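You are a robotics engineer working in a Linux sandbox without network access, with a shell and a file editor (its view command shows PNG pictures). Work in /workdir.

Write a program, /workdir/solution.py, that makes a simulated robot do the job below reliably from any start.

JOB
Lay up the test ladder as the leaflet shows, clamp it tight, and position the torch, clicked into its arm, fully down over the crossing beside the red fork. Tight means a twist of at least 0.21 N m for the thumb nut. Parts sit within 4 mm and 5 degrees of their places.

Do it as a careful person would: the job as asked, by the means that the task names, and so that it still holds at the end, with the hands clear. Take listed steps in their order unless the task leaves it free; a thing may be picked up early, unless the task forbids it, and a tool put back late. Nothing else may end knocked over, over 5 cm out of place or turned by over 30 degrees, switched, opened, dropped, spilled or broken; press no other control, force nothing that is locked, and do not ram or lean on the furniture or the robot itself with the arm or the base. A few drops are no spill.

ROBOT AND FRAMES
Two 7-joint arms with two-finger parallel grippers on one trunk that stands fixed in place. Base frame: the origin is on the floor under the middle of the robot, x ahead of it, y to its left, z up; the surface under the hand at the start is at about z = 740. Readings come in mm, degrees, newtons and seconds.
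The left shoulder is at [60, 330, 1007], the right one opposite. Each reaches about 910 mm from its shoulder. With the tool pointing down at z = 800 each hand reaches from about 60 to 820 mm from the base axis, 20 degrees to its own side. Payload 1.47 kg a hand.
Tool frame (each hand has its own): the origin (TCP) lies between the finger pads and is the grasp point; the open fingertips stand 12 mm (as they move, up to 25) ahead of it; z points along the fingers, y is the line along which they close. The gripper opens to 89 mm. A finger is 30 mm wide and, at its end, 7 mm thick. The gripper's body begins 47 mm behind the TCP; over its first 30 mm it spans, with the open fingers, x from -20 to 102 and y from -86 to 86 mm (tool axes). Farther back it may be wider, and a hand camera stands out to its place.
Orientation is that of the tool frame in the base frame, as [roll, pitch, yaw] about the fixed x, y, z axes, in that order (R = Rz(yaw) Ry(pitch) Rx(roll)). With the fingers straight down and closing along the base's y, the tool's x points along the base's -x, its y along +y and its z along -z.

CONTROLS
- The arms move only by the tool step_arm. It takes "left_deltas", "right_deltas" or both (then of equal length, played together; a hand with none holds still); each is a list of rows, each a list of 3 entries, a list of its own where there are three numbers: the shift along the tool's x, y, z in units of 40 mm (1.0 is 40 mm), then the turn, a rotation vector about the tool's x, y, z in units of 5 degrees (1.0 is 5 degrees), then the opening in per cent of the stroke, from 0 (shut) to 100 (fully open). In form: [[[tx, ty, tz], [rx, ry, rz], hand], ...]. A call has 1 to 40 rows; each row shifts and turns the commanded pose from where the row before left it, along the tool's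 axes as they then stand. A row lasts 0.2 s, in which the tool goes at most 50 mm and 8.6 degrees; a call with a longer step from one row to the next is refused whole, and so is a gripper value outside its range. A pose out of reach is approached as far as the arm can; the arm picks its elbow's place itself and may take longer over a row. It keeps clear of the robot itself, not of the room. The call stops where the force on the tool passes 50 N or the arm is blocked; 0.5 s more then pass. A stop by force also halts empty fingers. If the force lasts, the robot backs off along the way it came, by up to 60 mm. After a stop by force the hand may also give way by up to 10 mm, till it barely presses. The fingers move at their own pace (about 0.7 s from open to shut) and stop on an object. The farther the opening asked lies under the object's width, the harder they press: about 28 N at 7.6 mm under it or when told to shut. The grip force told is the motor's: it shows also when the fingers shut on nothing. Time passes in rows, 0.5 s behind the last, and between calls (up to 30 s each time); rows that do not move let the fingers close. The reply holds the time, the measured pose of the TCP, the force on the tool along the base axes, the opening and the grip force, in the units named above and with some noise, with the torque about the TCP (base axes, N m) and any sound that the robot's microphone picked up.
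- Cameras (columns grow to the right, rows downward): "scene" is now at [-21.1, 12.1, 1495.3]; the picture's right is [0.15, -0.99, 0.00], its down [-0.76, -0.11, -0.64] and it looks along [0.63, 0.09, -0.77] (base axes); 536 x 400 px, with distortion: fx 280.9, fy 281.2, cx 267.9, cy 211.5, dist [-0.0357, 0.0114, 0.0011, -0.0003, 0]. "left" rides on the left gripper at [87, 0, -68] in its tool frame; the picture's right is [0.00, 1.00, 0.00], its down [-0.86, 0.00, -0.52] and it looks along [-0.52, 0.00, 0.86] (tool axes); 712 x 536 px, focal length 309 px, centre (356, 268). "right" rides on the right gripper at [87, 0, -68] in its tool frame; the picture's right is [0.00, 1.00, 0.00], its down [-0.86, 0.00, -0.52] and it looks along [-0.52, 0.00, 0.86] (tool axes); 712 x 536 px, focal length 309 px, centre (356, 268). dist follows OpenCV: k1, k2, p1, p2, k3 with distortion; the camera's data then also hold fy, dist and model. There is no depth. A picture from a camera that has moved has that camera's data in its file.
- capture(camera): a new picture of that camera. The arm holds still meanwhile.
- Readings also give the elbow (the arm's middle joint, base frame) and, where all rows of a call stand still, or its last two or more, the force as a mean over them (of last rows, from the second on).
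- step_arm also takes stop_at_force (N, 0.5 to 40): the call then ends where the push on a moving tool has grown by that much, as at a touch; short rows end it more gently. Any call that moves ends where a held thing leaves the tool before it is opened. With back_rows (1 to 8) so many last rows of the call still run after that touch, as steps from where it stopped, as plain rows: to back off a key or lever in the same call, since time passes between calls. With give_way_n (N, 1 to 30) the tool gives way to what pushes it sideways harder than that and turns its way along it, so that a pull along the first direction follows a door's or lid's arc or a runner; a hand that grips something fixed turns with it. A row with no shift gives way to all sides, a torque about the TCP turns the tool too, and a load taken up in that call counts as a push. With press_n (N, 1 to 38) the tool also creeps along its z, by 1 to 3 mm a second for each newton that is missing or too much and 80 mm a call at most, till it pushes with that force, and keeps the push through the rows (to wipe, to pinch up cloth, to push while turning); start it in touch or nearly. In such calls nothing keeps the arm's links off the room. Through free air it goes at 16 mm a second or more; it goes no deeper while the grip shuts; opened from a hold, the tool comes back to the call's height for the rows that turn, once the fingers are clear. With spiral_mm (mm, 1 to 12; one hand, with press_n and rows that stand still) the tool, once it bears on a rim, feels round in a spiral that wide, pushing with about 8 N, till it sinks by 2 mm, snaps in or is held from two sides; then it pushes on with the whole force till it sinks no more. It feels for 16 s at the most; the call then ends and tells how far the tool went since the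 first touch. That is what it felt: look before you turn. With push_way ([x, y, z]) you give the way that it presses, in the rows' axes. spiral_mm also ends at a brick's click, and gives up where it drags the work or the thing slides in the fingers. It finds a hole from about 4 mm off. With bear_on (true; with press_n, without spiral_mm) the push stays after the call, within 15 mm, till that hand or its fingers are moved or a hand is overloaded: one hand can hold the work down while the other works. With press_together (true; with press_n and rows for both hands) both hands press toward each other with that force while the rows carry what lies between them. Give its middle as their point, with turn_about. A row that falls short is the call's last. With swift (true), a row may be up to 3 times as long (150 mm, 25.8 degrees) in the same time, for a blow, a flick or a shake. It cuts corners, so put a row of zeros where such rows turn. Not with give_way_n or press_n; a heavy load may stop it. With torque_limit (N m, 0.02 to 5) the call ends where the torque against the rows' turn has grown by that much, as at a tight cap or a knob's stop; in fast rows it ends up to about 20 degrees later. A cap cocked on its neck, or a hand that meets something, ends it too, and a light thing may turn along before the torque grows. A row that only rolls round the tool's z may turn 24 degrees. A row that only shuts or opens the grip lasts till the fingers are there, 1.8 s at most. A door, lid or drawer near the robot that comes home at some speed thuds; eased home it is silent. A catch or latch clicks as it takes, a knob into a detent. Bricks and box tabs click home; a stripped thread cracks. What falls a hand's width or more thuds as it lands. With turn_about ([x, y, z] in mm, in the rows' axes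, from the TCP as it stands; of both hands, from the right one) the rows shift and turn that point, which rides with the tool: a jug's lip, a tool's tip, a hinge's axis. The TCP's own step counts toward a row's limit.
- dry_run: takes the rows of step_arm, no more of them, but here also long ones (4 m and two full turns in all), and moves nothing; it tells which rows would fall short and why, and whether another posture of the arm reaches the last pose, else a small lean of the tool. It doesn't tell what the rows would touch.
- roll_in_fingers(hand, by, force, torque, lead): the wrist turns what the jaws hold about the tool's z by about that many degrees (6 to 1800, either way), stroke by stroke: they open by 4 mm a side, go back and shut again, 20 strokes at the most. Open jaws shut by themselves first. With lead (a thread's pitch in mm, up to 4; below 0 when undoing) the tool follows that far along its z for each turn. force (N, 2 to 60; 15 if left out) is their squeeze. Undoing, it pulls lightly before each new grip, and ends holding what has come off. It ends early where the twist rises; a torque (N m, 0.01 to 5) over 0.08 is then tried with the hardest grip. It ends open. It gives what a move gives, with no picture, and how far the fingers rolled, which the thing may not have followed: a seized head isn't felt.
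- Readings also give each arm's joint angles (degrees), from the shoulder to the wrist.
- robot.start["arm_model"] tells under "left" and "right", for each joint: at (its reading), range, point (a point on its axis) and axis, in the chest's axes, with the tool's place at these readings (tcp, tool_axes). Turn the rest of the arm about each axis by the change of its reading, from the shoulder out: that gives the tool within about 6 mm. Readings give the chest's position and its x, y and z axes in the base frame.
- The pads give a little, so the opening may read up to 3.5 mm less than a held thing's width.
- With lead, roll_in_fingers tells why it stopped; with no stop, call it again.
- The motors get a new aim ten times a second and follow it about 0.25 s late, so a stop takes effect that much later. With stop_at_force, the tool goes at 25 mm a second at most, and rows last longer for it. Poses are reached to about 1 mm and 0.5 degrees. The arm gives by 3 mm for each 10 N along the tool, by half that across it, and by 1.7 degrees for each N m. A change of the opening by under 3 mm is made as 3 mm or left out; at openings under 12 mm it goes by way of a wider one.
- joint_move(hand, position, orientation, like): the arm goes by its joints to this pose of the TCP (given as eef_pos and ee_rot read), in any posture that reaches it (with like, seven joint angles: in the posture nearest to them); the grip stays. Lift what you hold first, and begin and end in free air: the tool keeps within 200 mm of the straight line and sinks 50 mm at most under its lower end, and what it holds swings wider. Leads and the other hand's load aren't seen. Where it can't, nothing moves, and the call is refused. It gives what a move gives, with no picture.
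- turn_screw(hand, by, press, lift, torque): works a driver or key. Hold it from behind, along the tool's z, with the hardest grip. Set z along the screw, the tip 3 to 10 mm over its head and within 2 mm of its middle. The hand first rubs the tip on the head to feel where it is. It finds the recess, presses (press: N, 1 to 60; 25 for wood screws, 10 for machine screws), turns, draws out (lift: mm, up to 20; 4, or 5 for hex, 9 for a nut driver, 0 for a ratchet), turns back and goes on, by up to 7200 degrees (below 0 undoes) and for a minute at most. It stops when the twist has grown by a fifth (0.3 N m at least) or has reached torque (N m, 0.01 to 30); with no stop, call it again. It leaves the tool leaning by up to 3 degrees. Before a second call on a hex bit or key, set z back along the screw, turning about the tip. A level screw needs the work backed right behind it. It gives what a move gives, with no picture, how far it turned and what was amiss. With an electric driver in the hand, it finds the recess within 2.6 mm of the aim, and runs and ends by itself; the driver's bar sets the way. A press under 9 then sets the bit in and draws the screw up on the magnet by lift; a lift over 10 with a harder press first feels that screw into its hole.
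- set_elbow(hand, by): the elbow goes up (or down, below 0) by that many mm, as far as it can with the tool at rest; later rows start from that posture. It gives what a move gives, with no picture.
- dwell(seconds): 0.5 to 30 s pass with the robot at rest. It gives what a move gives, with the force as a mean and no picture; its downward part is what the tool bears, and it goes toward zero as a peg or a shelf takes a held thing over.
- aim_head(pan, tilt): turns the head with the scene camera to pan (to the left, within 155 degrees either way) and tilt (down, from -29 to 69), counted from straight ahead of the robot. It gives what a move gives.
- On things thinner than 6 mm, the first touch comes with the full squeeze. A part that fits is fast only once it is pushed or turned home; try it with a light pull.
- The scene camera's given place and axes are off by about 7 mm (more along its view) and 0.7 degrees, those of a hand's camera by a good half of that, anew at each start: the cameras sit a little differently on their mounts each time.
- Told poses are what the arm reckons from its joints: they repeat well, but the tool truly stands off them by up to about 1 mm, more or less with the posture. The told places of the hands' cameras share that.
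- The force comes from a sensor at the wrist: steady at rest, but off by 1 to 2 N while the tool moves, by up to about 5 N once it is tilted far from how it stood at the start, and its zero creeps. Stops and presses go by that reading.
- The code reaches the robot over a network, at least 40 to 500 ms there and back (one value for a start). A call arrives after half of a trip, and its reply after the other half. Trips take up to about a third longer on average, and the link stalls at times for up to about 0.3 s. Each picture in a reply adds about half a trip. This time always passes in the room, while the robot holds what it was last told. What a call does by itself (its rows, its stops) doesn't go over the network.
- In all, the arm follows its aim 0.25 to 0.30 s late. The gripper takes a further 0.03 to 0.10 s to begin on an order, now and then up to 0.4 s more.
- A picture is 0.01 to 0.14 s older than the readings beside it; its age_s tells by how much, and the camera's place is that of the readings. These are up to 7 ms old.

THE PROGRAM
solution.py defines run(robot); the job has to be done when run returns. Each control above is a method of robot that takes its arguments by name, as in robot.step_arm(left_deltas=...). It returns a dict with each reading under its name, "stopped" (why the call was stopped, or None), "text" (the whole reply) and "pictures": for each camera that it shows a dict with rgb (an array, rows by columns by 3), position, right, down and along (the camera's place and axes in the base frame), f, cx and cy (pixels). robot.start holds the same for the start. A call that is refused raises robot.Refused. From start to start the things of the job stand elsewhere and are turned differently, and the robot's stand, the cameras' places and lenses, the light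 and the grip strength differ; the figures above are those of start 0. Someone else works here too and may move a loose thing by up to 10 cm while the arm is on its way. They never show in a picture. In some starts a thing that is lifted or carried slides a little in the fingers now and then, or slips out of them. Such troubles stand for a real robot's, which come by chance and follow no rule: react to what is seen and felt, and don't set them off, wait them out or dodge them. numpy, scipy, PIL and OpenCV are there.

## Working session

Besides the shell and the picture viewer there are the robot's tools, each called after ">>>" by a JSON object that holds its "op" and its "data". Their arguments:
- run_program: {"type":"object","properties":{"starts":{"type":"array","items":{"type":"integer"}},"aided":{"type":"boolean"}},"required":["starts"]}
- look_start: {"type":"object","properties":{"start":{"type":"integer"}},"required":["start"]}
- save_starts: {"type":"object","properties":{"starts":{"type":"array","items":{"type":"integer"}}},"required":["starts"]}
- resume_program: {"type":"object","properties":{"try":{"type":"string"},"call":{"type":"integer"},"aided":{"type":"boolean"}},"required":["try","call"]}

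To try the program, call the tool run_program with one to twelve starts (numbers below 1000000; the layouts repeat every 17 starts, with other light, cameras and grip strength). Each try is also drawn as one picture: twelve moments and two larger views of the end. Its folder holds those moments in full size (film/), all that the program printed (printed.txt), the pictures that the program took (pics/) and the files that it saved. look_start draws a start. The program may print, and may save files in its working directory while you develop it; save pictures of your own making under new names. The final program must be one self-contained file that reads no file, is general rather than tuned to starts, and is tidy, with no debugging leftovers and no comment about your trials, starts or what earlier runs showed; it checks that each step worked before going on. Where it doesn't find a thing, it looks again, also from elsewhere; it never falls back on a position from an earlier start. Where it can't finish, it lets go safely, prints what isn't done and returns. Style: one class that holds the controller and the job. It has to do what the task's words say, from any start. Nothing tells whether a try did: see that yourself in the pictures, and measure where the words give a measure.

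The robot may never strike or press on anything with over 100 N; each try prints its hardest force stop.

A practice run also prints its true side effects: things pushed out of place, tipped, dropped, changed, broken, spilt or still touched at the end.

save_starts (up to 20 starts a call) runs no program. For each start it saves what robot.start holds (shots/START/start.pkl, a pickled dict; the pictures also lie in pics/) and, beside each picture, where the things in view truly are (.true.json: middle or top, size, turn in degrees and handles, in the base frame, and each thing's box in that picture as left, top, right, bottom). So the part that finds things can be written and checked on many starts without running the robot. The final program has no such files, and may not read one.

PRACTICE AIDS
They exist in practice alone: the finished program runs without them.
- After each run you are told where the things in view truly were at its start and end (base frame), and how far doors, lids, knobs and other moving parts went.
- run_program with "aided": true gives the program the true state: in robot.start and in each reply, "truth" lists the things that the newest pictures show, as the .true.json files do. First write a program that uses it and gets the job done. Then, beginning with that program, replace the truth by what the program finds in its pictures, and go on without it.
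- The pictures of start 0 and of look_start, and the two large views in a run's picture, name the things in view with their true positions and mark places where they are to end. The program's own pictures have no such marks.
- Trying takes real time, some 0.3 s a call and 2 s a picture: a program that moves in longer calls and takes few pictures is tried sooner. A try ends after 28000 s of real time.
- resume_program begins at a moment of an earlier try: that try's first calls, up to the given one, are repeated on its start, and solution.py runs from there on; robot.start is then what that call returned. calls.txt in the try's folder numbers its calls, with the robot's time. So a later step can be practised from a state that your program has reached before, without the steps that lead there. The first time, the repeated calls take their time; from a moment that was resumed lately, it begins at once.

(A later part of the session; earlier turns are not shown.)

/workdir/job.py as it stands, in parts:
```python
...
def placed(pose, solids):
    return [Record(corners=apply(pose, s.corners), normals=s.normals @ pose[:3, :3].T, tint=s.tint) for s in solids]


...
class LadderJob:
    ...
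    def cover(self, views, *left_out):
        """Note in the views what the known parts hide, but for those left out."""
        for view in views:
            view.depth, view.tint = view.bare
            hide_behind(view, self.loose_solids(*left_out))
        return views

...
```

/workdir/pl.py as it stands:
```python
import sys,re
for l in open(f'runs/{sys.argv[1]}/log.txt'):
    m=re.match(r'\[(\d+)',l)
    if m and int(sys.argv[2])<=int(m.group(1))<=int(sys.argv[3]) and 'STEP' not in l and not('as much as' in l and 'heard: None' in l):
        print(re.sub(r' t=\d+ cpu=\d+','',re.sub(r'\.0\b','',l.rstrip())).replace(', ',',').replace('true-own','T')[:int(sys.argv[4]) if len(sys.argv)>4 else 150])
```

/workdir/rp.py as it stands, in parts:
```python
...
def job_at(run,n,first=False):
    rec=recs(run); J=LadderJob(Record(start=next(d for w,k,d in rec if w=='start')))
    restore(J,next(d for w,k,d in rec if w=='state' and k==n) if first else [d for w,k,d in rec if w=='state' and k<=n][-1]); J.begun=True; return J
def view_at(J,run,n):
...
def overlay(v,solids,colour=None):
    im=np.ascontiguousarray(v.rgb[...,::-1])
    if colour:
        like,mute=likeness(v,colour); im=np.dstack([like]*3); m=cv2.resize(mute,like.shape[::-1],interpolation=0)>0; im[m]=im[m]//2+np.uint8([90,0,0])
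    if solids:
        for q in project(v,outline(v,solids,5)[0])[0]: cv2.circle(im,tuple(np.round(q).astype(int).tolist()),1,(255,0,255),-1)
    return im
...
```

```bash
cd /workdir && python3 pl.py 037_start135 630 690 220; cat tr.py; python3 tr.py 037_start135 645 684 | cut -c1-260
```

```text
[635] ring True [1.1,4.8] 0 [-48.5,-296]
[635] PLAN nut[-27,-496,755]z[1,-0.03,-0.03]->[-46,-163,808] r C55 [t38 g42 c9] [t54 g39 c27 d0]
[643] confirm nut[-29,-497,753]z[1,0.02,0.03] sc 0.71 moved 4.9 [640,643] T [-1.3,-0.6,0.1] tilt 90 yaw 90
[648] took nut[-29,-497,753]z[1,0.02,0.03]->[-46,-163,808] r C51 [t26 g42 c5] [t62 g39 c33 d0] gap 29.1
[649] SETBACK the right hand has no clear way < travel travel deliver carry_out carry_out
[656] confirm nut[-29,-496,753]z[1,0.02,0.04] sc 0.69 moved 0.8 [653,656] T [-1.3,-0.7,-0.4] tilt 90 yaw 91
[656] PLAN nut[-29,-496,753]z[1,0.02,0.04]->[-46,-163,808] r C54 [t26 g42 c6] [t62 g39 c35 d0]
[662] confirm nut[-29,-495,753]z[1,0,0.03] sc 0.69 moved 0.9 [659,662] T [-1.2,-1.3,-0] tilt 90 yaw 91
[667] took nut[-29,-495,753]z[1,0,0.03]->[-46,-163,808] r C54 [t26 g42 c5] [t62 g39 c37 d0] gap 29.1
[674] felt short 29.6 at [-77,-159,832] F [-2.2,2.7,0.7]
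[681] confirm nut[-46,-163,808]z[-0,0,1]S sc 0.80 moved 0.5 [675,None] T [-0.9,-0.1,-1.2] tilt 0 yaw 85
[681] TIGHTEN nut[-46,163,808]z[0,0,1]S
[682] SETBACK the right hand fell short of its goal < move park travel travel hover
[682] TIGHTEN nut[-46,163,808]z[0,0,1]S
[683] SETBACK the right hand fell short of its goal < move park travel travel hover
[683] TIGHTEN nut[-46,163,808]z[0,0,1]S
[684] SETBACK the right hand fell short of its goal < move park travel travel hover
[684] TIGHTEN nut[-46,163,808]z[0,0,1]S
[685] SETBACK the right hand fell short of its goal < move park travel travel hover
[685] TIGHTEN nut[-46,163,808]z[0,0,1]S
[686] SETBACK the right hand fell short of its goal < move park travel travel hover
[686] TIGHTEN nut[-46,163,808]z[0,0,1]S
[687] SETBACK the right hand fell short of its goal < move park travel travel hover
[687] TIGHTEN nut[-46,163,808]z[0,0,1]S
[688] SETBACK the right hand fell short of its goal < move park travel travel hover
[689] SETBACK the right hand fell short of its goal < move park logged
[689] END ['torch[141,-150,837]z[0,0,1]']
import sys,re
for l in open(f'runs/{sys.argv[1]}/trace.txt'):
    if 'dry_run' in l: continue
    n=int(l.split()[0])
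    if len(sys.argv)>2 and not int(sys.argv[2])<=n<=int(sys.argv[3]): continue
    head=l[:l.index('}')+1]; rest=l[len(head):]
    b=re.findall(r'\[[^\[\]\(\)]*\]',rest); gap=re.search(r'\] ([\d.\-]+) \[',rest)
    print(head.replace("'",'').replace('_deltas','').replace('step_arm ',''),b[0],b[1],'F',b[2],gap.group(1) if gap else '',re.sub(r'\.\d','',b[3]),b[4] if len(sys.argv)>4 else '')
645 t=1041.9 {right: 3} [451.8, -165.9, 812.7] [180.0, 25.8, 1.1] F [0.8, 1.7, -0.1] 41.6 [3, 23, 16, 112, 1, 68, 18] 
646 t=1044.9 {right: 12, stop_at_force: 4.5} [432.8, -166.0, 771.0] [180.0, 25.8, 1.1] F [0.8, 1.7, 0.1] 41.6 [4, 25, 16, 118, 1, 61, 18] 
647 t=1046.1 {right: 2} [432.7, -165.9, 770.9] [180.0, 25.8, 1.1] F [0.9, 1.8, 0.2] 29.1 [4, 25, 16, 118, 1, 61, 18] 
648 t=1047.7 {right: 5, stop_at_force: 15} [433.1, -165.7, 786.7] [180.0, 25.8, 1.1] F [0.6, 1.9, -0.8] 29.1 [3, 23, 16, 117, 1, 63, 18] 
650 t=1049.3 {right: 4, stop_at_force: 7} [433.0, -165.6, 771.8] [180.0, 25.8, 1.1] F [0.6, 1.8, -0.4] 29.1 [4, 25, 16, 118, 1, 61, 18] 
651 t=1050.5 {right: 2} [433.0, -165.7, 771.9] [180.0, 25.8, 1.1] F [0.6, 1.8, 0.3] 42.2 [4, 25, 16, 118, 1, 61, 18] 
652 t=1053.5 {right: 12, stop_at_force: 10} [451.9, -165.8, 813.6] [180.0, 25.8, 1.1] F [0.7, 1.9, 0.0] 42.2 [3, 23, 16, 112, 1, 69, 18] 
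655 t=1057.2 {right: 14} [409.2, -153.6, 841.4] [-176.7, 17.9, -79.4] F [-0.1, 1.8, -0.1] 42.2 [6, -5, 14, 148, 33, 35, 74] 
658 t=1058.7 {right: 2} [408.8, -152.7, 841.2] [-176.7, 17.8, -79.3] F [-0.1, 1.9, -0.1] 42.2 [6, -5, 14, 148, 33, 35, 74] 
661 t=1062.4 {right: 14} [451.7, -164.4, 812.6] [-180.0, 25.7, 0.8] F [0.7, 1.8, 0.0] 42.2 [4, 23, 15, 112, 2, 68, 18] 
664 t=1063.8 {right: 2} [452.7, -164.2, 811.9] [179.8, 26.1, 0.2] F [0.6, 1.8, 0.0] 42.2 [4, 24, 15, 112, 2, 69, 18] 
665 t=1066.8 {right: 12, stop_at_force: 4.5} [431.8, -164.4, 770.5] [179.8, 26.2, 0.2] F [0.8, 1.8, 0.2] 42.2 [5, 25, 15, 117, 2, 61, 18] 
666 t=1068.0 {right: 2} [432.2, -164.6, 770.7] [179.8, 26.1, 0.2] F [0.7, 1.5, 0.2] 29.1 [5, 25, 15, 117, 2, 61, 18] 
667 t=1069.6 {right: 5, stop_at_force: 15} [432.7, -164.6, 786.5] [179.8, 26.1, 0.2] F [0.6, 1.9, -0.7] 29.1 [5, 23, 15, 117, 2, 64, 18] 
669 t=1075.8 {right: 24} [382.3, 169.2, 841.7] [179.8, -61.8, -5.6] F [-2.2, 2.5, -0.1] 29.1 [48, 38, 31, 106, -90, 77, 136] 
670 t=1076.8 set_elbow {hand: right, by: 150} [382.2, 169.0, 842.1] [179.8, -61.8, -5.7] F [-2.3, 2.6, 0.0] 29.1 [53, 36, 25, 106, -87, 74, 136] 
671 t=1078.5 {right: 5, stop_at_force: 4.5} [382.6, 168.9, 829.5] [-179.7, -62.2, -6.2] F [-2.3, 2.3, -0.1] 29.1 [54, 38, 24, 106, -88, 74, 138] 
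672 t=1080.1 {right: 3, stop_at_force: 4.5} [381.8, 168.5, 825.1] [-179.9, -62.3, -6.0] F [-2.5, 2.1, 0.3] 29.1 [54, 38, 24, 106, -88, 74, 138] 
673 t=1081.3 {right: 2} [382.6, 169.7, 825.2] [-179.9, -62.3, -6.0] F [-2.3, 2.6, 0.6] 38.4 [54, 38, 24, 106, -88, 74, 138] 
674 t=1083.1 {right: 12, stop_at_force: 10} [368.3, 171.3, 833.6] [-179.9, -62.3, -6.0] F [-2.2, 2.7, 0.7] 38.4 [55, 37, 25, 106, -87, 75, 138] 
682 t=1085.1 {right: 26} [368.3, 171.2, 833.5] [-179.9, -62.3, -6.0] F [-2.2, 2.7, 0.5] 38.4 [55, 37, 25, 106, -87, 75, 138] 
683 t=1086.4 {right: 26} [368.3, 171.2, 833.5] [-179.9, -62.3, -6.0] F [-2.2, 2.7, 0.6] 38.4 [55, 37, 25, 106, -87, 75, 138] 
684 t=1087.7 {right: 26} [368.3, 171.2, 833.5] [-179.9, -62.3, -6.0] F [-2.2, 2.6, 0.6] 38.4 [55, 37, 25, 106, -87, 75, 138] 
```

```bash
cd /workdir && python3 pl.py 037_start125 670 735 240; python3 tr.py 037_start125 696 712 | cut -c1-260
```

```text
[670] ring True [89.2,62.1] 0.3 [19.8,-95.4]
[670] PLAN torch[-94,-544,759]z[1,-0,-0.06]->[20,-95,903] r C40 [t40 g44 c9] [t54 g44 c18 d0]
[677] confirm torch[-94,-545,759]z[1,-0,-0.07] sc 0.64 moved 0.4 [674,677]
[682] took torch[-94,-545,759]z[1,-0,-0.07]->[20,-95,903] r C32 [t40 g44 c8] [t54 g44 c19 d0] gap 28.8
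[686] felt short 63.5 at [26,-113,1000] F [0.1,0.8,0.3]
[689] felt short 61.7 at [25,-114,998] F [0.6,0.7,0.4]
[692] felt short 61.6 at [28,-112,998] F [0,0.6,-2.1]
[695] felt short 63.5 at [21,-112,1000] F [-0.2,0.7,0.6]
[698] felt short 62.8 at [25,-109,999] F [0.1,0.6,0.3]
[701] EASED 62.5 -> -1.3
[703] felt short 29.4 at [25,-116,896] F [0.8,1.7,-2.7]
[704]    step_arm stopped: stopped in row 8 (right hand): the force on the tool changed by as much as was asked; the commanded pose now lies on the row's line,as far along as the tool got heard: snap
[705]    step_arm stopped: stopped in row 8 (right hand): the force on the tool passed its limit at 50 N (the readings are from after the stop); the commanded pose is now the measured one heard: None
[705] SETBACK the right hand was stopped: stopped in row 8 (right hand): the force on the tool passed its limit at 50 N (the readings are from after the stop); the commanded pose is now the measured one < feel feel press_home click_in deliv
[705] route right [29,-115,890] [-59,-546,782] 5.3s 4
[707]    step_arm stopped: stopped in row 5 (right hand): the force on the tool passed its limit at 81 N (the readings are from after the stop); the commanded pose is now the measured one heard: None
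[707] SETBACK the right hand was stopped: stopped in row 5 (right hand): the force on the tool passed its limit at 81 N (the readings are from after the stop); the commanded pose is now the measured one < move travel travel put_back step
[709] felt short 44.7 at [-16,-139,895] F [0.7,0.3,-0.9]
[715] confirm torch[-20,-122,864]z[0,0,1] sc 0.81 moved 8.2 [712,715]
[715] DRAG from [73.9,51.9] [89.2,62.2] 2
[723] felt short 66.3 at [21,-97,927] F [2.5,-2.6,-0.4]
[725] steered [20.9,-97.2,927.3] -> [19.4,-95.7,927.4] goal [19.6,-95.4] aim [20.1,-95.2,927.3] [1.8,-3.3,-0.8]
[731] confirm torch[19,-95,861]z[0,0,1] sc 0.95 moved 0.7 [728,731]
[731] dragged [89.2,61.7]
[732] END ['torch[19,-95,861]z[0,0,1]']
696 t=1732.9 {right: 4, stop_at_force: 12} [567.5, 70.4, 1004.7] [179.8, -54.1, 106.3] F [-0.1, 0.4, -2.2] 28.8 [21, 28, 1, 86, 57, 70, -107] 
697 t=1734.8 {right: 17, stop_at_force: 5} [568.0, 70.3, 1001.1] [179.8, -54.2, 106.3] F [0.0, 0.7, -0.3] 28.8 [21, 28, 1, 86, 57, 70, -107] 
698 t=1736.8 {right: 32, stop_at_force: 5} [568.1, 70.1, 1000.8] [179.8, -54.4, 106.3] F [0.1, 0.6, 0.3] 28.8 [21, 28, 1, 86, 58, 70, -107] 
699 t=1738.6 {right: 4, stop_at_force: 12} [567.9, 62.4, 1005.8] [179.9, -53.6, 105.8] F [0.0, 0.3, -1.9] 28.8 [20, 27, 1, 87, 57, 70, -107] 
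700 t=1740.5 {right: 17, stop_at_force: 5} [568.3, 62.3, 999.0] [180.0, -53.5, 105.7] F [0.4, 0.8, -2.4] 28.8 [20, 27, 1, 87, 57, 70, -107] 
701 t=1747.7 {right: 31, stop_at_force: 5} [567.7, 62.9, 937.7] [179.5, -54.2, 106.1] F [-0.2, 2.2, -1.5] 28.8 [19, 31, 3, 91, 60, 65, -114] 
702 t=1751.5 {right: 18, stop_at_force: 17} [569.4, 63.7, 898.1] [178.7, -53.8, 106.6] F [0.5, 2.0, -0.9] 28.8 [19, 35, 4, 92, 61, 62, -118] 
703 t=1753.2 {right: 16, stop_at_force: 17} [568.2, 63.2, 897.4] [179.2, -53.5, 106.4] F [0.8, 1.7, -2.7] 28.8 [19, 35, 3, 92, 60, 62, -118] 
704 t=1755.7 {right: 18, stop_at_force: 25} [570.3, 66.1, 892.7] [178.9, -52.2, 106.0] F [1.2, 2.7, -3.3] 28.8 [20, 35, 4, 92, 59, 60, -117] 
705 t=1758.2 {right: 33, stop_at_force: 25} [572.2, 64.4, 892.0] [178.8, -51.5, 105.5] F [-1.1, -0.6, 0.9] 28.8 [20, 35, 3, 92, 59, 60, -116] 
707 t=1766.1 {right: 30} [526.8, 39.7, 897.9] [177.8, -50.4, 101.3] F [4.4, 3.1, -1.2] 29.1 [19, 22, 5, 109, 64, 52, -119] 
708 t=1767.8 {right: 12, stop_at_force: 7} [527.2, 39.5, 896.2] [177.9, -50.8, 101.6] F [2.2, 1.6, -2.8] 29.1 [19, 23, 5, 109, 64, 53, -120] 
709 t=1770.0 {right: 23, stop_at_force: 7} [527.4, 39.7, 896.3] [178.1, -50.8, 101.5] F [0.7, 0.3, -0.9] 29.1 [19, 23, 5, 109, 64, 53, -120] 
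710 t=1771.5 {right: 2} [526.8, 40.1, 896.2] [177.1, -50.3, 102.7] F [-0.1, 0.3, -0.2] 44.5 [19, 23, 5, 109, 63, 52, -120] 
711 t=1775.0 {right: 12, stop_at_force: 10} [532.0, 5.9, 927.3] [177.1, -50.3, 102.7] F [-0.3, 0.4, 0.4] 44.5 [16, 19, 4, 110, 60, 57, -118] 
```

```bash
cd /workdir && grep -E "^(668|669|670|674|676|677|678|679|680|682) " runs/037_start135/trace.txt | cut -c1-700; grep -E "^\[(6[67][0-9]|68[0-2]) " runs/037_start135/log.txt | cut -c1-400 | head; cat dev.py | head -60
```

```text
668 dry_run {'right_deltas': 23} every row is in reach
669 t=1075.8 step_arm {'right_deltas': 24} [382.3, 169.2, 841.7] [179.8, -61.8, -5.6] [-2.2, 2.5, -0.1] 29.1 [48.7, 38.1, 31.9, 106.8, -90.4, 77.5, 136.7] [181.9, -150.1, 1210.0] [("right joints allow a turn about the tool's z of", [30.0, -310.0])]
670 t=1076.8 set_elbow {'hand': 'right', 'by': 150} [382.2, 169.0, 842.1] [179.8, -61.8, -5.7] [-2.3, 2.6, 0.0] 29.1 [53.9, 36.3, 25.4, 106.9, -87.6, 74.2, 136.6] [166.1, -145.8, 1215.0] [('right hand out of reach, approached as far as the arm can', 'row 1')]
674 t=1083.1 step_arm {'right_deltas': 12, 'stop_at_force': 10} [368.3, 171.3, 833.6] [-179.9, -62.3, -6.0] [-2.2, 2.7, 0.7] 38.4 [55.7, 37.5, 25.5, 106.8, -87.5, 75.8, 138.4] [163.2, -139.0, 1211.2] [('right hand out of reach, approached as far as the arm can', 'row 6 (row 6: the arm would meet the other arm; short by 5.0 mm and 0.0 degrees)'), ("right joints allow a turn about the tool's z of", [30.0, -310.0])]
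676 dry_run {'right_deltas': 9} right hand would fall short: row 1, 2, 3, 4, 5, 6, 7, 8, 9 (row 1: the arm would meet the other arm; short by 3.0 mm and 4.0 degrees; another posture of the arm reaches the last pose)
677 dry_run {'right_deltas': 13} right hand would fall short: row 1, 2, 3, 4, 5, 6, 7, 8, 9, 10, 11, 12, 13 (row 1: the arm would meet the other arm; short by 3.0 mm and 4.0 degrees; another posture of the arm reaches the last pose)
678 dry_run {'right_deltas': 11} right hand would fall short: row 1, 2, 3, 4, 5, 6, 7, 8, 9, 10, 11 (row 1: the arm would meet the other arm; short by 4.0 mm and 4.0 degrees; another posture of the arm reaches the last pose)
679 dry_run {'right_deltas': 11} right hand would fall short: row 1, 2, 3, 4, 5, 6, 7, 8, 9, 10, 11 (row 1: the arm would meet the other arm; short by 3.0 mm and 4.0 degrees; another posture of the arm reaches the last pose)
680 dry_run {'right_deltas': 8} right hand would fall short: row 1, 2, 3, 4, 5, 6, 7, 8 (row 1: the arm would meet the other arm; short by 6.0 mm and 4.0 degrees; another posture of the arm reaches the last pose)
682 t=1085.1 step_arm {'right_deltas': 26} [368.3, 171.2, 833.5] [-179.9, -62.3, -6.0] [-2.2, 2.7, 0.5] 38.4 [55.7, 37.5, 25.5, 106.8, -87.5, 75.8, 138.4] [163.2, -139.0, 1211.2] [('right hand out of reach, approached as far as the arm can', 'row 1 (row 1: the arm would meet the other arm; short by 26.0 mm and 0.0 degrees)'), ("right joints allow a turn about the tool's z of", [30.0, -310.0])]
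[662 t=1062 cpu=122] confirm nut[-29.0, -495.0, 753.0]z[1.0, 0.0, 0.03] sc 0.69 moved 0.9 [659, 662] true-own [-1.2, -1.3, -0.0] tilt 90 yaw 91.0
[667 t=1070 cpu=122] took nut[-29.0, -495.0, 753.0]z[1.0, 0.0, 0.03]->[-46.0, -163.0, 808.0] r C54 [t26 g42 c5] [t62 g39 c37 d0] gap 29.1
[671 t=1078 cpu=122]    step_arm stopped: stopped in row 5 (right hand): the force on the tool changed by as much as was asked; the commanded pose now lies on the row's line, as far along as the tool got heard: None
[672 t=1080 cpu=122]    step_arm stopped: stopped in row 3 (right hand): the force on the tool changed by as much as was asked; the commanded pose now lies on the row's line, as far along as the tool got heard: None
[674 t=1083 cpu=122] felt short 29.6 at [-77.0, -159.0, 832.0] F [-2.2, 2.7, 0.7]
[681 t=1083 cpu=122] confirm nut[-46.0, -163.0, 808.0]z[-0.0, 0.0, 1.0]S sc 0.80 moved 0.5 [675, None] true-own [-0.9, -0.1, -1.2] tilt 0 yaw 85.0
[681 t=1083 cpu=123] STEP
[681 t=1083 cpu=123] TIGHTEN nut[-46.0, 163.0, 808.0]z[0.0, 0.0, 1.0]S
[682 t=1085 cpu=123] SETBACK the right hand fell short of its goal < move park travel travel hover
[682 t=1085 cpu=123] STEP
"""Development wrapper: logs, keeps pictures and truth."""
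import sys, time, pickle, traceback
sys.path.insert(0, '/workdir')
import numpy as np, cv2
import job
from job import *

def pack(view):
    d = {k: v for k, v in vars(view).items() if k not in ('rgb', 'maps', 'depth', 'tint', 'bare')}
    d['png'] = cv2.imencode('.png', view.rgb)[1]
    return d

def unpack(d):
    v = Record(**{k: x for k, x in d.items() if k != 'png'})
    v.rgb = cv2.imdecode(d['png'], 1); v.maps = {}
    return v

class Spy:
    def __init__(self, robot):
        self._r = robot; self.start = robot.start; self.Refused = robot.Refused
        self.n = 0; self.truth = robot.start.get('truth'); self.t = robot.start.get('time', 0); self.npic = 0
        self.f = open('log.txt', 'w', buffering=1); self.g = open('trace.txt', 'w', buffering=1)
        np.set_printoptions(suppress=True, linewidth=200)
    def log(self, *a):
        print(f'[{self.n} t={self.t:.0f} cpu={time.process_time():.0f}]', *a, file=self.f)
    def __getattr__(self, name):
        fn = getattr(self._r, name)
        def call(**k):
            r = fn(**k); self.n += 1
            self.t = r.get('time', self.t)
            if name == 'capture': self.truth = r.get('truth'); self.npic += 1
            if name != 'capture':
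                brief = {a: (len(b) if a.endswith('deltas') else b) for a, b in k.items()}
                h = k.get('hand') or ('left' if 'left_deltas' in k else 'right')
                if name == 'dry_run': print(self.n, name, brief, r['text'][:300].replace('\n', ' | '), file=self.g)
                else: print(self.n, f't={self.t:.1f}', name, brief, *[r.get(h + a) for a in ('_eef_pos', '_ee_rot', '_ft_force', '_finger_gap', '_joint angles', '_elbow')], [(a, b) for a, b in r.items() if b and not a.startswith(('left_', 'right_', 'chest', 'head', 'text', 'time', 'truth', 'pictures'))], file=self.g)
            if r.get('stopped') or r.get('heard'):
                self.log('  ', name, 'stopped:', r.get('stopped'), 'heard:', r.get('heard'))
            return r
        return call
```

View /workdir/runs/037_start135/film.png

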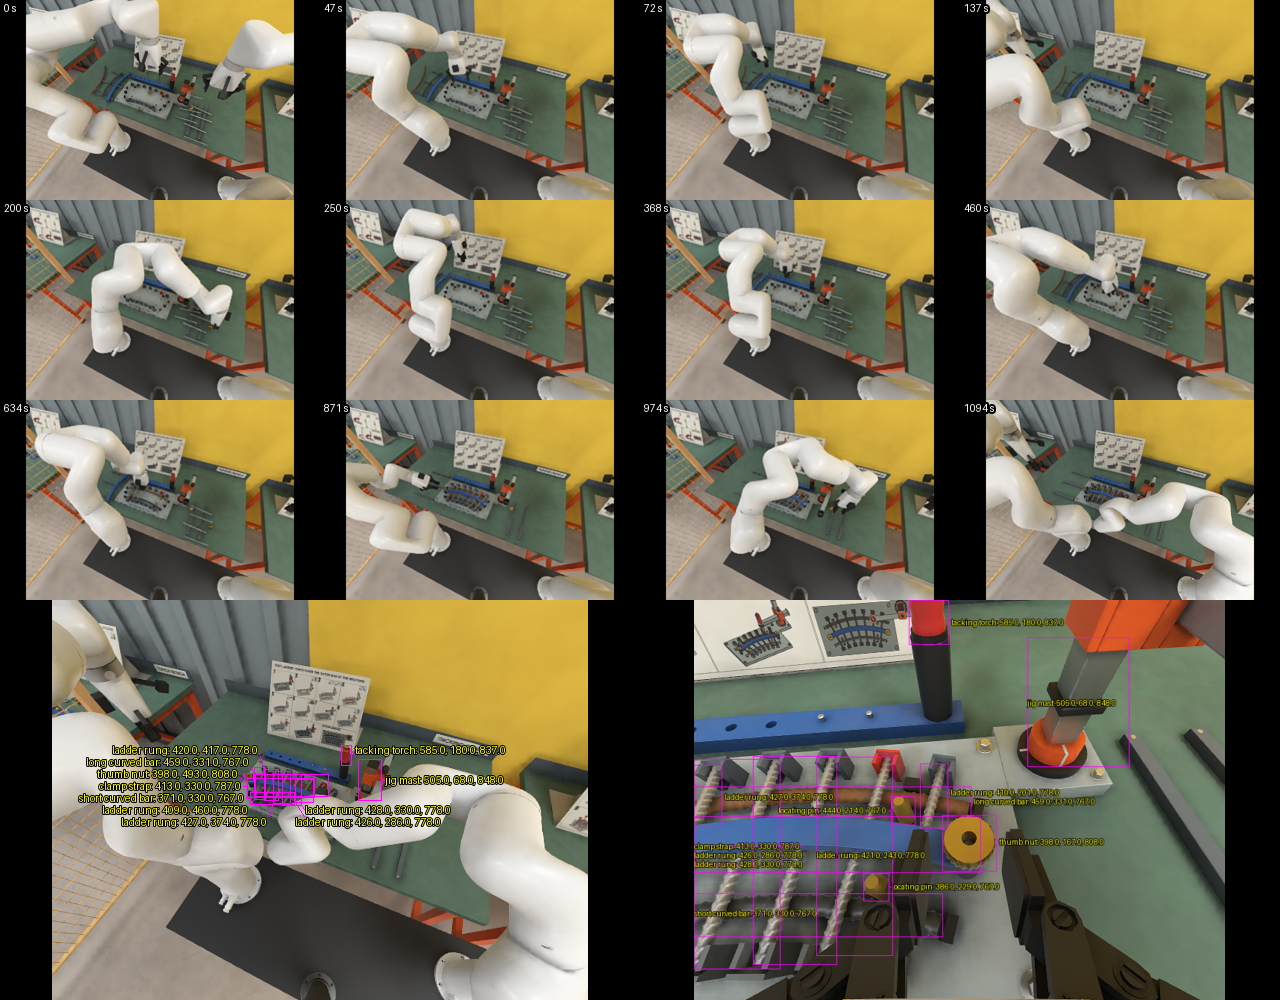

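```bash
cd /workdir && wc -l runs/037_start105/log.txt && grep -E "PLAN|SETBACK|NUDGE|EASED|lose|NOT CONF|DRAG|IMPROV" runs/037_start105/log.txt | sed -E 's/ t=[0-9]+ cpu=[0-9]+//; s/\.0\b//g; s/, /,/g; s/true-own/T/' | cut -c1-150 | head -90
```

```text
987 runs/037_start105/log.txt
[70] PLAN nut[-22,-36,769]z[-0,-0,1] ASIDE->[116,-440,748] l C49 [t0 g42 c0] [t0 g39 c0 d0]
[90] PLAN nut[28,61,768]z[-0,0,1] ASIDE->[-92,320,748] l C61 [t0 g42 c9] [t0 g39 c1 d0]
[102] SETBACK a grip missed < grip take take carry_out carry_out
[102] PLAN nut[28,61,769]z[-0,0,1] ASIDE->[68,-500,748] l C68 [t0 g35 c16] [t0 g39 c0 d0]
[108] lose nut[28,61,769]z[-0,0,1]
[108] NOT CONFIRMED nut[28,61,769]z[-0,0,1] sc 0.03 moved 0 [105,108] T [-81.5,35.9,-0.7] tilt 0 yaw 51
[114] PLAN nut[-55,97,768]z[-0,-0,1] ASIDE->[-92,320,748] l C52 [t0 g42 c1] [t0 g39 c2 d0]
[135] PLAN pin[102,18,763]z[0,0,1]->[-0,115,767] l C2 [t0 g26 c0] [t0 g24 c2 d0]
[155] PLAN pin[174,95,763]z[0,0,1]->[-58,101,767] l C11 [t12 g26 c2] [t12 g24 c7 d0]
[175] PLAN pin[156,-224,763]z[-0,0,1]->[-58,-101,767] l C11 [t0 g26 c4] [t0 g24 c1 d0]
[193] EASED 8.9 -> 9
[194] SETBACK a pin would not go into its seat < deliver carry_out carry_out work_on advance
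[196] SETBACK the left hand was stopped: stopped in row 20 (left hand): the held thing left the tool; the commanded pose is now the measured one < mov
[205] PLAN pin[174,-232,766]z[0.02,-0,1]->[-58,-101,767] l C24 [t11 g26 c5] [t12 g24 c8 d0]
[226] PLAN pin[110,-120,758]z[0.75,0.01,0.67] ASIDE->[116,-480,763] l C64 [t13 g26 c15] [t54 g24 c26 d0]
[240] SETBACK a grip missed < grip take take carry_out carry_out
[240] PLAN pin[111,-120,757]z[0.72,-0,0.69]->[-0,-115,767] l C96 [t9 g26 c43] [t54 g24 c47 d7]
[252] SETBACK a grip missed < grip take take carry_out carry_out
[252] PLAN pin[111,-120,757]z[0.72,-0,0.69]->[-0,-115,767] l C126 [t9 g26 c72] [t54 g24 c47 d7]
[264] SETBACK a grip missed < grip take take carry_out carry_out
[264] PLAN pin[111,-120,758]z[0.72,0,0.7] ASIDE->[52,-540,747] l C177 [t33 g26 c26] [t14 g24 c5 d0]
[284] PLAN pin[54,-540,748]z[0.71,0.7,0.02]->[-0,-115,767] l C55 [t53 g26 c32] [t36 g24 c14 d4]
[307] lose long bar[-5,400,759]z[1,0,0]
[314] NUDGE long bar[-5,400,759]z[1,-0,0] gap 20 way [-82,-48,0] left [-159,375,781] [0,-0,-1]
[316] lose long bar[-46,376,759]z[1,-0,0]
[327] lose long bar[-88,344,772]z[0.96,-0.04,-0.28]
[333] PLAN long bar[-33,340,765]z[0.99,-0.14,0.06]->[29,0,767] l C52 [t9 g28 c2] [t13 g19 c37 d0]
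[339] lose long bar[-33,340,765]z[0.99,-0.14,0.06]
[339] NOT CONFIRMED long bar[-33,340,765]z[0.99,-0.14,0.06] sc 0.33 moved 67.7 [336,339] T [0.3,-1.4,-0.4] tilt 45 yaw -1
[345] PLAN long bar[-91,344,766]z[0.99,-0,-0.13]->[29,0,767] l C66 [t4 g28 c11] [t30 g19 c23 d6]
[353] lose long bar[-91,344,766]z[0.99,-0,-0.13]
[353] NOT CONFIRMED long bar[-91,344,766]z[0.99,-0,-0.13] sc 0.43 moved 68.2 [348,353] T [0.8,-0.8,-0.8] tilt 45 yaw -1
[359] lose long bar[-108,344,757]z[1,0,-0.04]
[365] PLAN long bar[-130,343,759]z[1,0.06,0.05]->[29,0,767] l C29 [t7 g28 c2] [t0 g19 c24 d0]
[371] lose long bar[-130,343,759]z[1,0.06,0.05]
[371] NOT CONFIRMED long bar[-130,343,759]z[1,0.06,0.05] sc 0.42 moved 43.8 [368,371] T [1.6,-0.4,-1.1] tilt 45 yaw -1
[377] PLAN long bar[-31,339,765]z[0.99,-0.15,0.04]->[29,0,767] l C42 [t8 g28 c4] [t8 g19 c28 d0]
[383] lose long bar[-31,339,765]z[0.99,-0.15,0.04]
[383] NOT CONFIRMED long bar[-31,339,765]z[0.99,-0.15,0.04] sc 0.35 moved 68.2 [380,383] T [-0.1,-1.3,-0.5] tilt 45 yaw -1
[389] PLAN long bar[-91,344,765]z[0.99,0,-0.12]->[29,0,767] l C60 [t5 g28 c5] [t30 g19 c23 d6]
[397] lose long bar[-91,344,765]z[0.99,0,-0.12]
[397] NOT CONFIRMED long bar[-91,344,765]z[0.99,0,-0.12] sc 0.43 moved 65.3 [392,397] T [1.3,-0.6,-1.1] tilt 45 yaw -1
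[403] lose long bar[-118,343,756]z[1,0.01,0.06]
[409] IMPROVISE long bar[-109,344,747]z[1,0.01,0] True
[409] NUDGE long bar[-109,344,747]z[1,0.01,0] gap 0 way [-13,-22,0] left [-120,344,779] [0,0,-1]
[411] lose long bar[-115,333,747]z[1,0.01,0]
[421] lose long bar[-131,344,760]z[1,0.03,0.09]
[427] IMPROVISE long bar[-110,343,745]z[1,0,0.02] True
[427] NUDGE long bar[-110,343,745]z[1,0,0.02] gap 0 way [-13,-22,0] left [-110,354,777] [-0,-0,-1]
[429] lose long bar[-116,332,745]z[1,0,0.02]
[439] PLAN long bar[-71,343,762]z[1,-0.05,-0] ASIDE->[20,-540,747] l C113 [t22 g19 c15] [t30 g19 c21 d6]
[445] lose long bar[-71,343,762]z[1,-0.05,-0]
[445] NOT CONFIRMED long bar[-71,343,762]z[1,-0.05,-0] sc 0.35 moved 16.2 [442,445] T [-2.7,-1.8,1.1] tilt 45 yaw -1
[451] lose long bar[-127,343,758]z[1,0.01,-0.03]
[457] PLAN long bar[-75,343,762]z[1,-0.04,-0] ASIDE->[20,-540,747] l C133 [t20 g19 c20] [t28 g19 c21 d6]
[463] lose long bar[-75,343,762]z[1,-0.04,-0]
[463] NOT CONFIRMED long bar[-75,343,762]z[1,-0.04,-0] sc 0.41 moved 9.9 [460,463] T [-5,-2.3,2.7] tilt 45 yaw -1
[469] lose long bar[-129,343,759]z[1,0.02,-0.03]
[475] IMPROVISE long bar[-125,343,756]z[1,0.02,0.06] True
[475] NUDGE long bar[-125,343,756]z[1,0.02,0.06] gap 0 way [0,25,0] left [-125,343,788] [-0,0,-1]
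[477] lose long bar[-125,356,756]z[1,0.02,0.06]
[495] PLAN long bar[-43,344,764]z[0.98,-0.19,-0.02]->[29,0,767] l C53 [t43 g24 c17] [t12 g19 c27 d0]
[501] PLAN long bar[-90,352,762]z[0.99,-0.1,0.01] ASIDE->[116,-540,747] l C99 [t23 g20 c25] [t20 g24 c9 d3]
[523] PLAN long bar[119,-544,747]z[1,-0.01,0]->[29,0,767] l C30 [t0 g28 c2] [t0 g19 c28 d0]
[543] lose short bar[-65,455,747]z[-0.98,-0.17,0]
[550] PLAN short bar[-85,452,751]z[-0.99,-0.12,0.03]->[-61,0,767] l C74 [t20 g28 c32] [t20 g24 c21 d6]
[556] lose short bar[-66,455,747]z[-0.99,-0.17,0]
[562] PLAN short bar[-89,451,750]z[-0.99,-0.12,0.03]->[-61,0,767] l C75 [t18 g28 c25] [t18 g19 c29 d3]
[569] lose short bar[-67,455,747]z[-0.99,-0.17,0]
[575] NUDGE short bar[-66,455,747]z[-0.99,-0.17,0] gap 20 way [-95,0,0] left [-191,449,769] [0.02,0.14,-0.99]
[577] lose short bar[-113,455,747]z[-0.99,-0.17,0]
[588] PLAN short bar[-144,459,747]z[-0.98,-0.21,-0]->[-61,0,767] l C76 [t13 g20 c38] [t13 g19 c22 d0]
[609] PLAN rung[-171,-316,753]z[0.11,0.99,-0.1]->[-35,129,778] l C25 [t16 g22 c14] [t0 g18 c5 d0]
[630] PLAN rung[192,-337,744]z[0.52,0.85,-0]->[-25,87,778] l C25 [t28 g22 c6] [t30 g18 c8 d0]
[652] EASED 4.2 -> 0.5
[658] PLAN rung[-46,-422,756]z[0.05,-1,0]->[-18,44,778] l C10 [t5 g22 c8] [t0 g18 c2 d0]
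[681] PLAN rung[-1,-424,756]z[-0.05,-1,0]->[-16,0,778] l C6 [t0 g22 c1] [t0 g18 c2 d0]
[705] PLAN rung[34,-424,756]z[0.07,1,-0]->[-18,-44,778] l C5 [t0 g22 c0] [t0 g18 c1 d0]
[724] EASED 3 -> 2.8
[730] PLAN rung[-81,-433,756]z[-0.06,-1,0]->[-25,-87,778] l C12 [t0 g22 c4] [t0 g18 c1 d0]
[747] EASED 6.6 -> 2.3
[753] lose rung[-25,-87,778]z[0.98,-0.19,0]S
[753] NOT CONFIRMED rung[-25,-87,778]z[0.98,-0.19,0]S sc 0.75 moved 14.7 [750,753] T [-4.2,1.1,-1.5] tilt 8 yaw 79
[759] PLAN rung[-23,-86,783]z[0.98,-0.2,-0.07]->[-25,-87,778] l C2 [t4 g22 c1] [t0 g18 c0 d0]
[782] EASED 7 -> 2.7
[788] lose rung[-25,-87,778]z[0.98,-0.19,0]S
[788] NOT CONFIRMED rung[-25,-87,778]z[0.98,-0.19,0]S sc 0.80 moved 9.5 [785,788] T [0,-0.9,-1] tilt 5 yaw 79
[794] PLAN rung[-25,-85,782]z[0.98,-0.2,-0.07]->[-25,-87,778] l C1 [t4 g22 c1] [t0 g18 c0 d0]
[819] EASED 6.5 -> 2.8
[825] lose rung[-25,-87,778]z[0.98,-0.19,0]S
```

```bash
cd /workdir && python3 pl.py 037_start105 300 345 200; python3 pl.py 037_start105 586 612 200; cat rp.py
```

```text
[307] confirm pin[0,-115,767]z[-0,0,1]S sc 0.95 moved 0.5 [304,307] T [-0.6,-0.1,-0.2] tilt 0 yaw 149
[307] lose long bar[-5,400,759]z[1,0,0]
[314] confirm strap[-5,282,757]z[1,-0,-0] sc 0.82 moved 0.8 [311,314] T [-0.2,-1.7,-0.3] tilt 0 yaw 0
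[314] confirm short bar[-65,455,747]z[-0.98,-0.17,-0] sc 0.98 moved 1.2 [311,314] T [-0.1,-0.2,-0.4] tilt 0 yaw -170
[314] confirm nut[-92,319,749]z[-0,-0,1] sc 0.90 moved 0.7 [311,314] T [0.4,0.4,-0.9] tilt 0 yaw 162
[314] detect 2 views: long bar[-5,400,759]z[1,-0,0]0.97 missing {}
[314] NUDGE long bar[-5,400,759]z[1,-0,0] gap 20 way [-82,-48,0] left [-159,375,781] [0,-0,-1]
[316] lose long bar[-46,376,759]z[1,-0,0]
[327] confirm strap[-5,282,757]z[1,-0,-0] sc 0.88 moved 0.5 [324,327] T [-0.7,-1.7,-0.3] tilt 0 yaw 0
[327] confirm short bar[-65,456,747]z[-0.98,-0.17,-0] sc 0.98 moved 0.6 [327,324] T [-0.4,-0.7,-0.5] tilt 0 yaw -170
[327] detect 2 views: long bar[-88,344,772]z[0.96,-0.04,-0.28]0.62 missing {}
[327] lose long bar[-88,344,772]z[0.96,-0.04,-0.28]
[333] confirm nut[-91,320,751]z[-0.03,-0.13,0.99] sc 0.81 moved 4.8 [333,330] T [-0.4,-0.4,-3.3] tilt 0 yaw 162
[333] detect 2 views: long bar[-33,340,765]z[0.99,-0.14,0.06]0.73 missing {}
[333] PLAN long bar[-33,340,765]z[0.99,-0.14,0.06]->[29,0,767] l C52 [t9 g28 c2] [t13 g19 c37 d0]
[339] lose long bar[-33,340,765]z[0.99,-0.14,0.06]
[339] NOT CONFIRMED long bar[-33,340,765]z[0.99,-0.14,0.06] sc 0.33 moved 67.7 [336,339] T [0.3,-1.4,-0.4] tilt 45 yaw -1
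[345] confirm strap[-5,282,757]z[1,-0,-0] sc 0.89 moved 0.3 [342,345] T [-0.5,-1.7,-0.3] tilt 0 yaw 0
[345] confirm short bar[-65,455,747]z[-0.98,-0.17,-0] sc 1.00 moved 0.4 [345,342] T [-0.2,-0.5,-0.5] tilt 0 yaw -170
[345] detect 2 views: long bar[-91,344,766]z[0.99,-0,-0.13]0.71 missing {}
[345] PLAN long bar[-91,344,766]z[0.99,-0,-0.13]->[29,0,767] l C66 [t4 g28 c11] [t30 g19 c23 d6]
[588] detect 2 views: short bar[-144,459,747]z[-0.98,-0.21,-0]0.89 missing {}
[588] PLAN short bar[-144,459,747]z[-0.98,-0.21,-0]->[-61,0,767] l C76 [t13 g20 c38] [t13 g19 c22 d0]
[594] confirm short bar[-145,459,747]z[-0.98,-0.21,0] sc 0.91 moved 1 [591,594] T [-15.5,-3.1,-0.5] tilt 0 yaw -170
[599] took short bar[-145,459,747]z[-0.98,-0.21,0]->[-61,0,767] l C76 [t13 g20 c36] [t13 g19 c24 d0] gap 14.7
[603] felt short 4 at [-56,1,791] F [0,0.8,-3.1]
[609] confirm short bar[-61,0,767]z[-0,-1,0]S sc 0.53 moved 0.3 [606,609] T [0.8,-15.6,5.7] tilt 22 yaw -91
[609] PLAN rung[-171,-316,753]z[0.11,0.99,-0.1]->[-35,129,778] l C25 [t16 g22 c14] [t0 g18 c5 d0]
"""Replay of recorded runs."""
from devjob import *
import json, glob
from PIL import Image
np.set_printoptions(suppress=True,linewidth=200,precision=2)
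_cache={}
def recs(run):
    if run not in _cache: _cache[run]=records(run)
    return _cache[run]
def job_at(run,n,first=False):
    rec=recs(run); J=LadderJob(Record(start=next(d for w,k,d in rec if w=='start')))
    restore(J,next(d for w,k,d in rec if w=='state' and k==n) if first else [d for w,k,d in rec if w=='state' and k<=n][-1]); J.begun=True; return J
def view_at(J,run,n):
    d=next(d for w,k,d in recs(run) if w=='view' and k==n)
    if run+'p' not in _cache: _cache[run+'p']=[(f,json.load(open(f))) for f in sorted(glob.glob(f'/workdir/runs/{run}/pics/*.json'),key=lambda f:int(os.path.basename(f).split('_')[0])) if '/000_' not in f]
    order=[k for w,k,e in recs(run) if w=='view'].index(n); cam=apply(d['tool'],CAMERA)
    i=min(range(len(_cache[run+'p'])),key=lambda i:abs(i-order)+1000*(np.linalg.norm(_cache[run+'p'][i][1]['position']-cam)>12))
    f,pic=_cache[run+'p'][i]; pic=dict(pic); assert np.linalg.norm(pic['position']-cam)<12
    pic['rgb']=np.array(Image.open(f[:-4]+'png').convert('RGB'))
    v=make_view(pic); v.hand,v.gap,v.tool,v.truth,v.n,v.load=d['hand'],d['gap'],d['tool'],d['truth'],n,d['load']
    return J.prepare(v)
def truths(J,v):
    L=v.truth['things'] if isinstance(v.truth,dict) else (v.truth or [])
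    return [dict(t,c=apply(np.linalg.inv(J.jig[v.hand]),np.array(t['centre'],float)),kind=TN.get(t['name'])) for t in L if 'centre' in t]
def overlay(v,solids,colour=None):
    im=np.ascontiguousarray(v.rgb[...,::-1])
    if colour:
        like,mute=likeness(v,colour); im=np.dstack([like]*3); m=cv2.resize(mute,like.shape[::-1],interpolation=0)>0; im[m]=im[m]//2+np.uint8([90,0,0])
    if solids:
        for q in project(v,outline(v,solids,5)[0])[0]: cv2.circle(im,tuple(np.round(q).astype(int).tolist()),1,(255,0,255),-1)
    return im
def near_view(J,run,n): return view_at(J,run,min((k for w,k,d in recs(run) if w=='view'),key=lambda k:abs(k-n)))
```

```bash
cd /workdir && cat > t30.py <<'EOF'
from rp import *
import sys
def show_views(run,n,ns,kind,out,first=False):
    J=job_at(run,n,first); part=next(p for p in J.parts if p.kind is kind)
    vs=J.cover([view_at(J,run,k) for k in ns],part)
    return J,part,vs
if __name__=='__main__':
    run='037_start105'
    J,part,vs=show_views(run,588,[591,594],SHORT_BAR,None)
    rows=[np.hstack([overlay(v,placed(part.pose,part.kind.solids),c) for v in vs]) for c in (None,'dark')]
    cv2.imwrite('/tmp/a.png',np.vstack(rows))
    J,part,vs=show_views(run,609,[606,609],SHORT_BAR,None)
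    rows=[np.hstack([overlay(v,placed(part.pose,part.kind.solids),c) for v in vs]) for c in (None,'dark')]
    cv2.imwrite('/tmp/b.png',np.vstack(rows))
EOF
python3 t30.py
```

```text
(no output)
```

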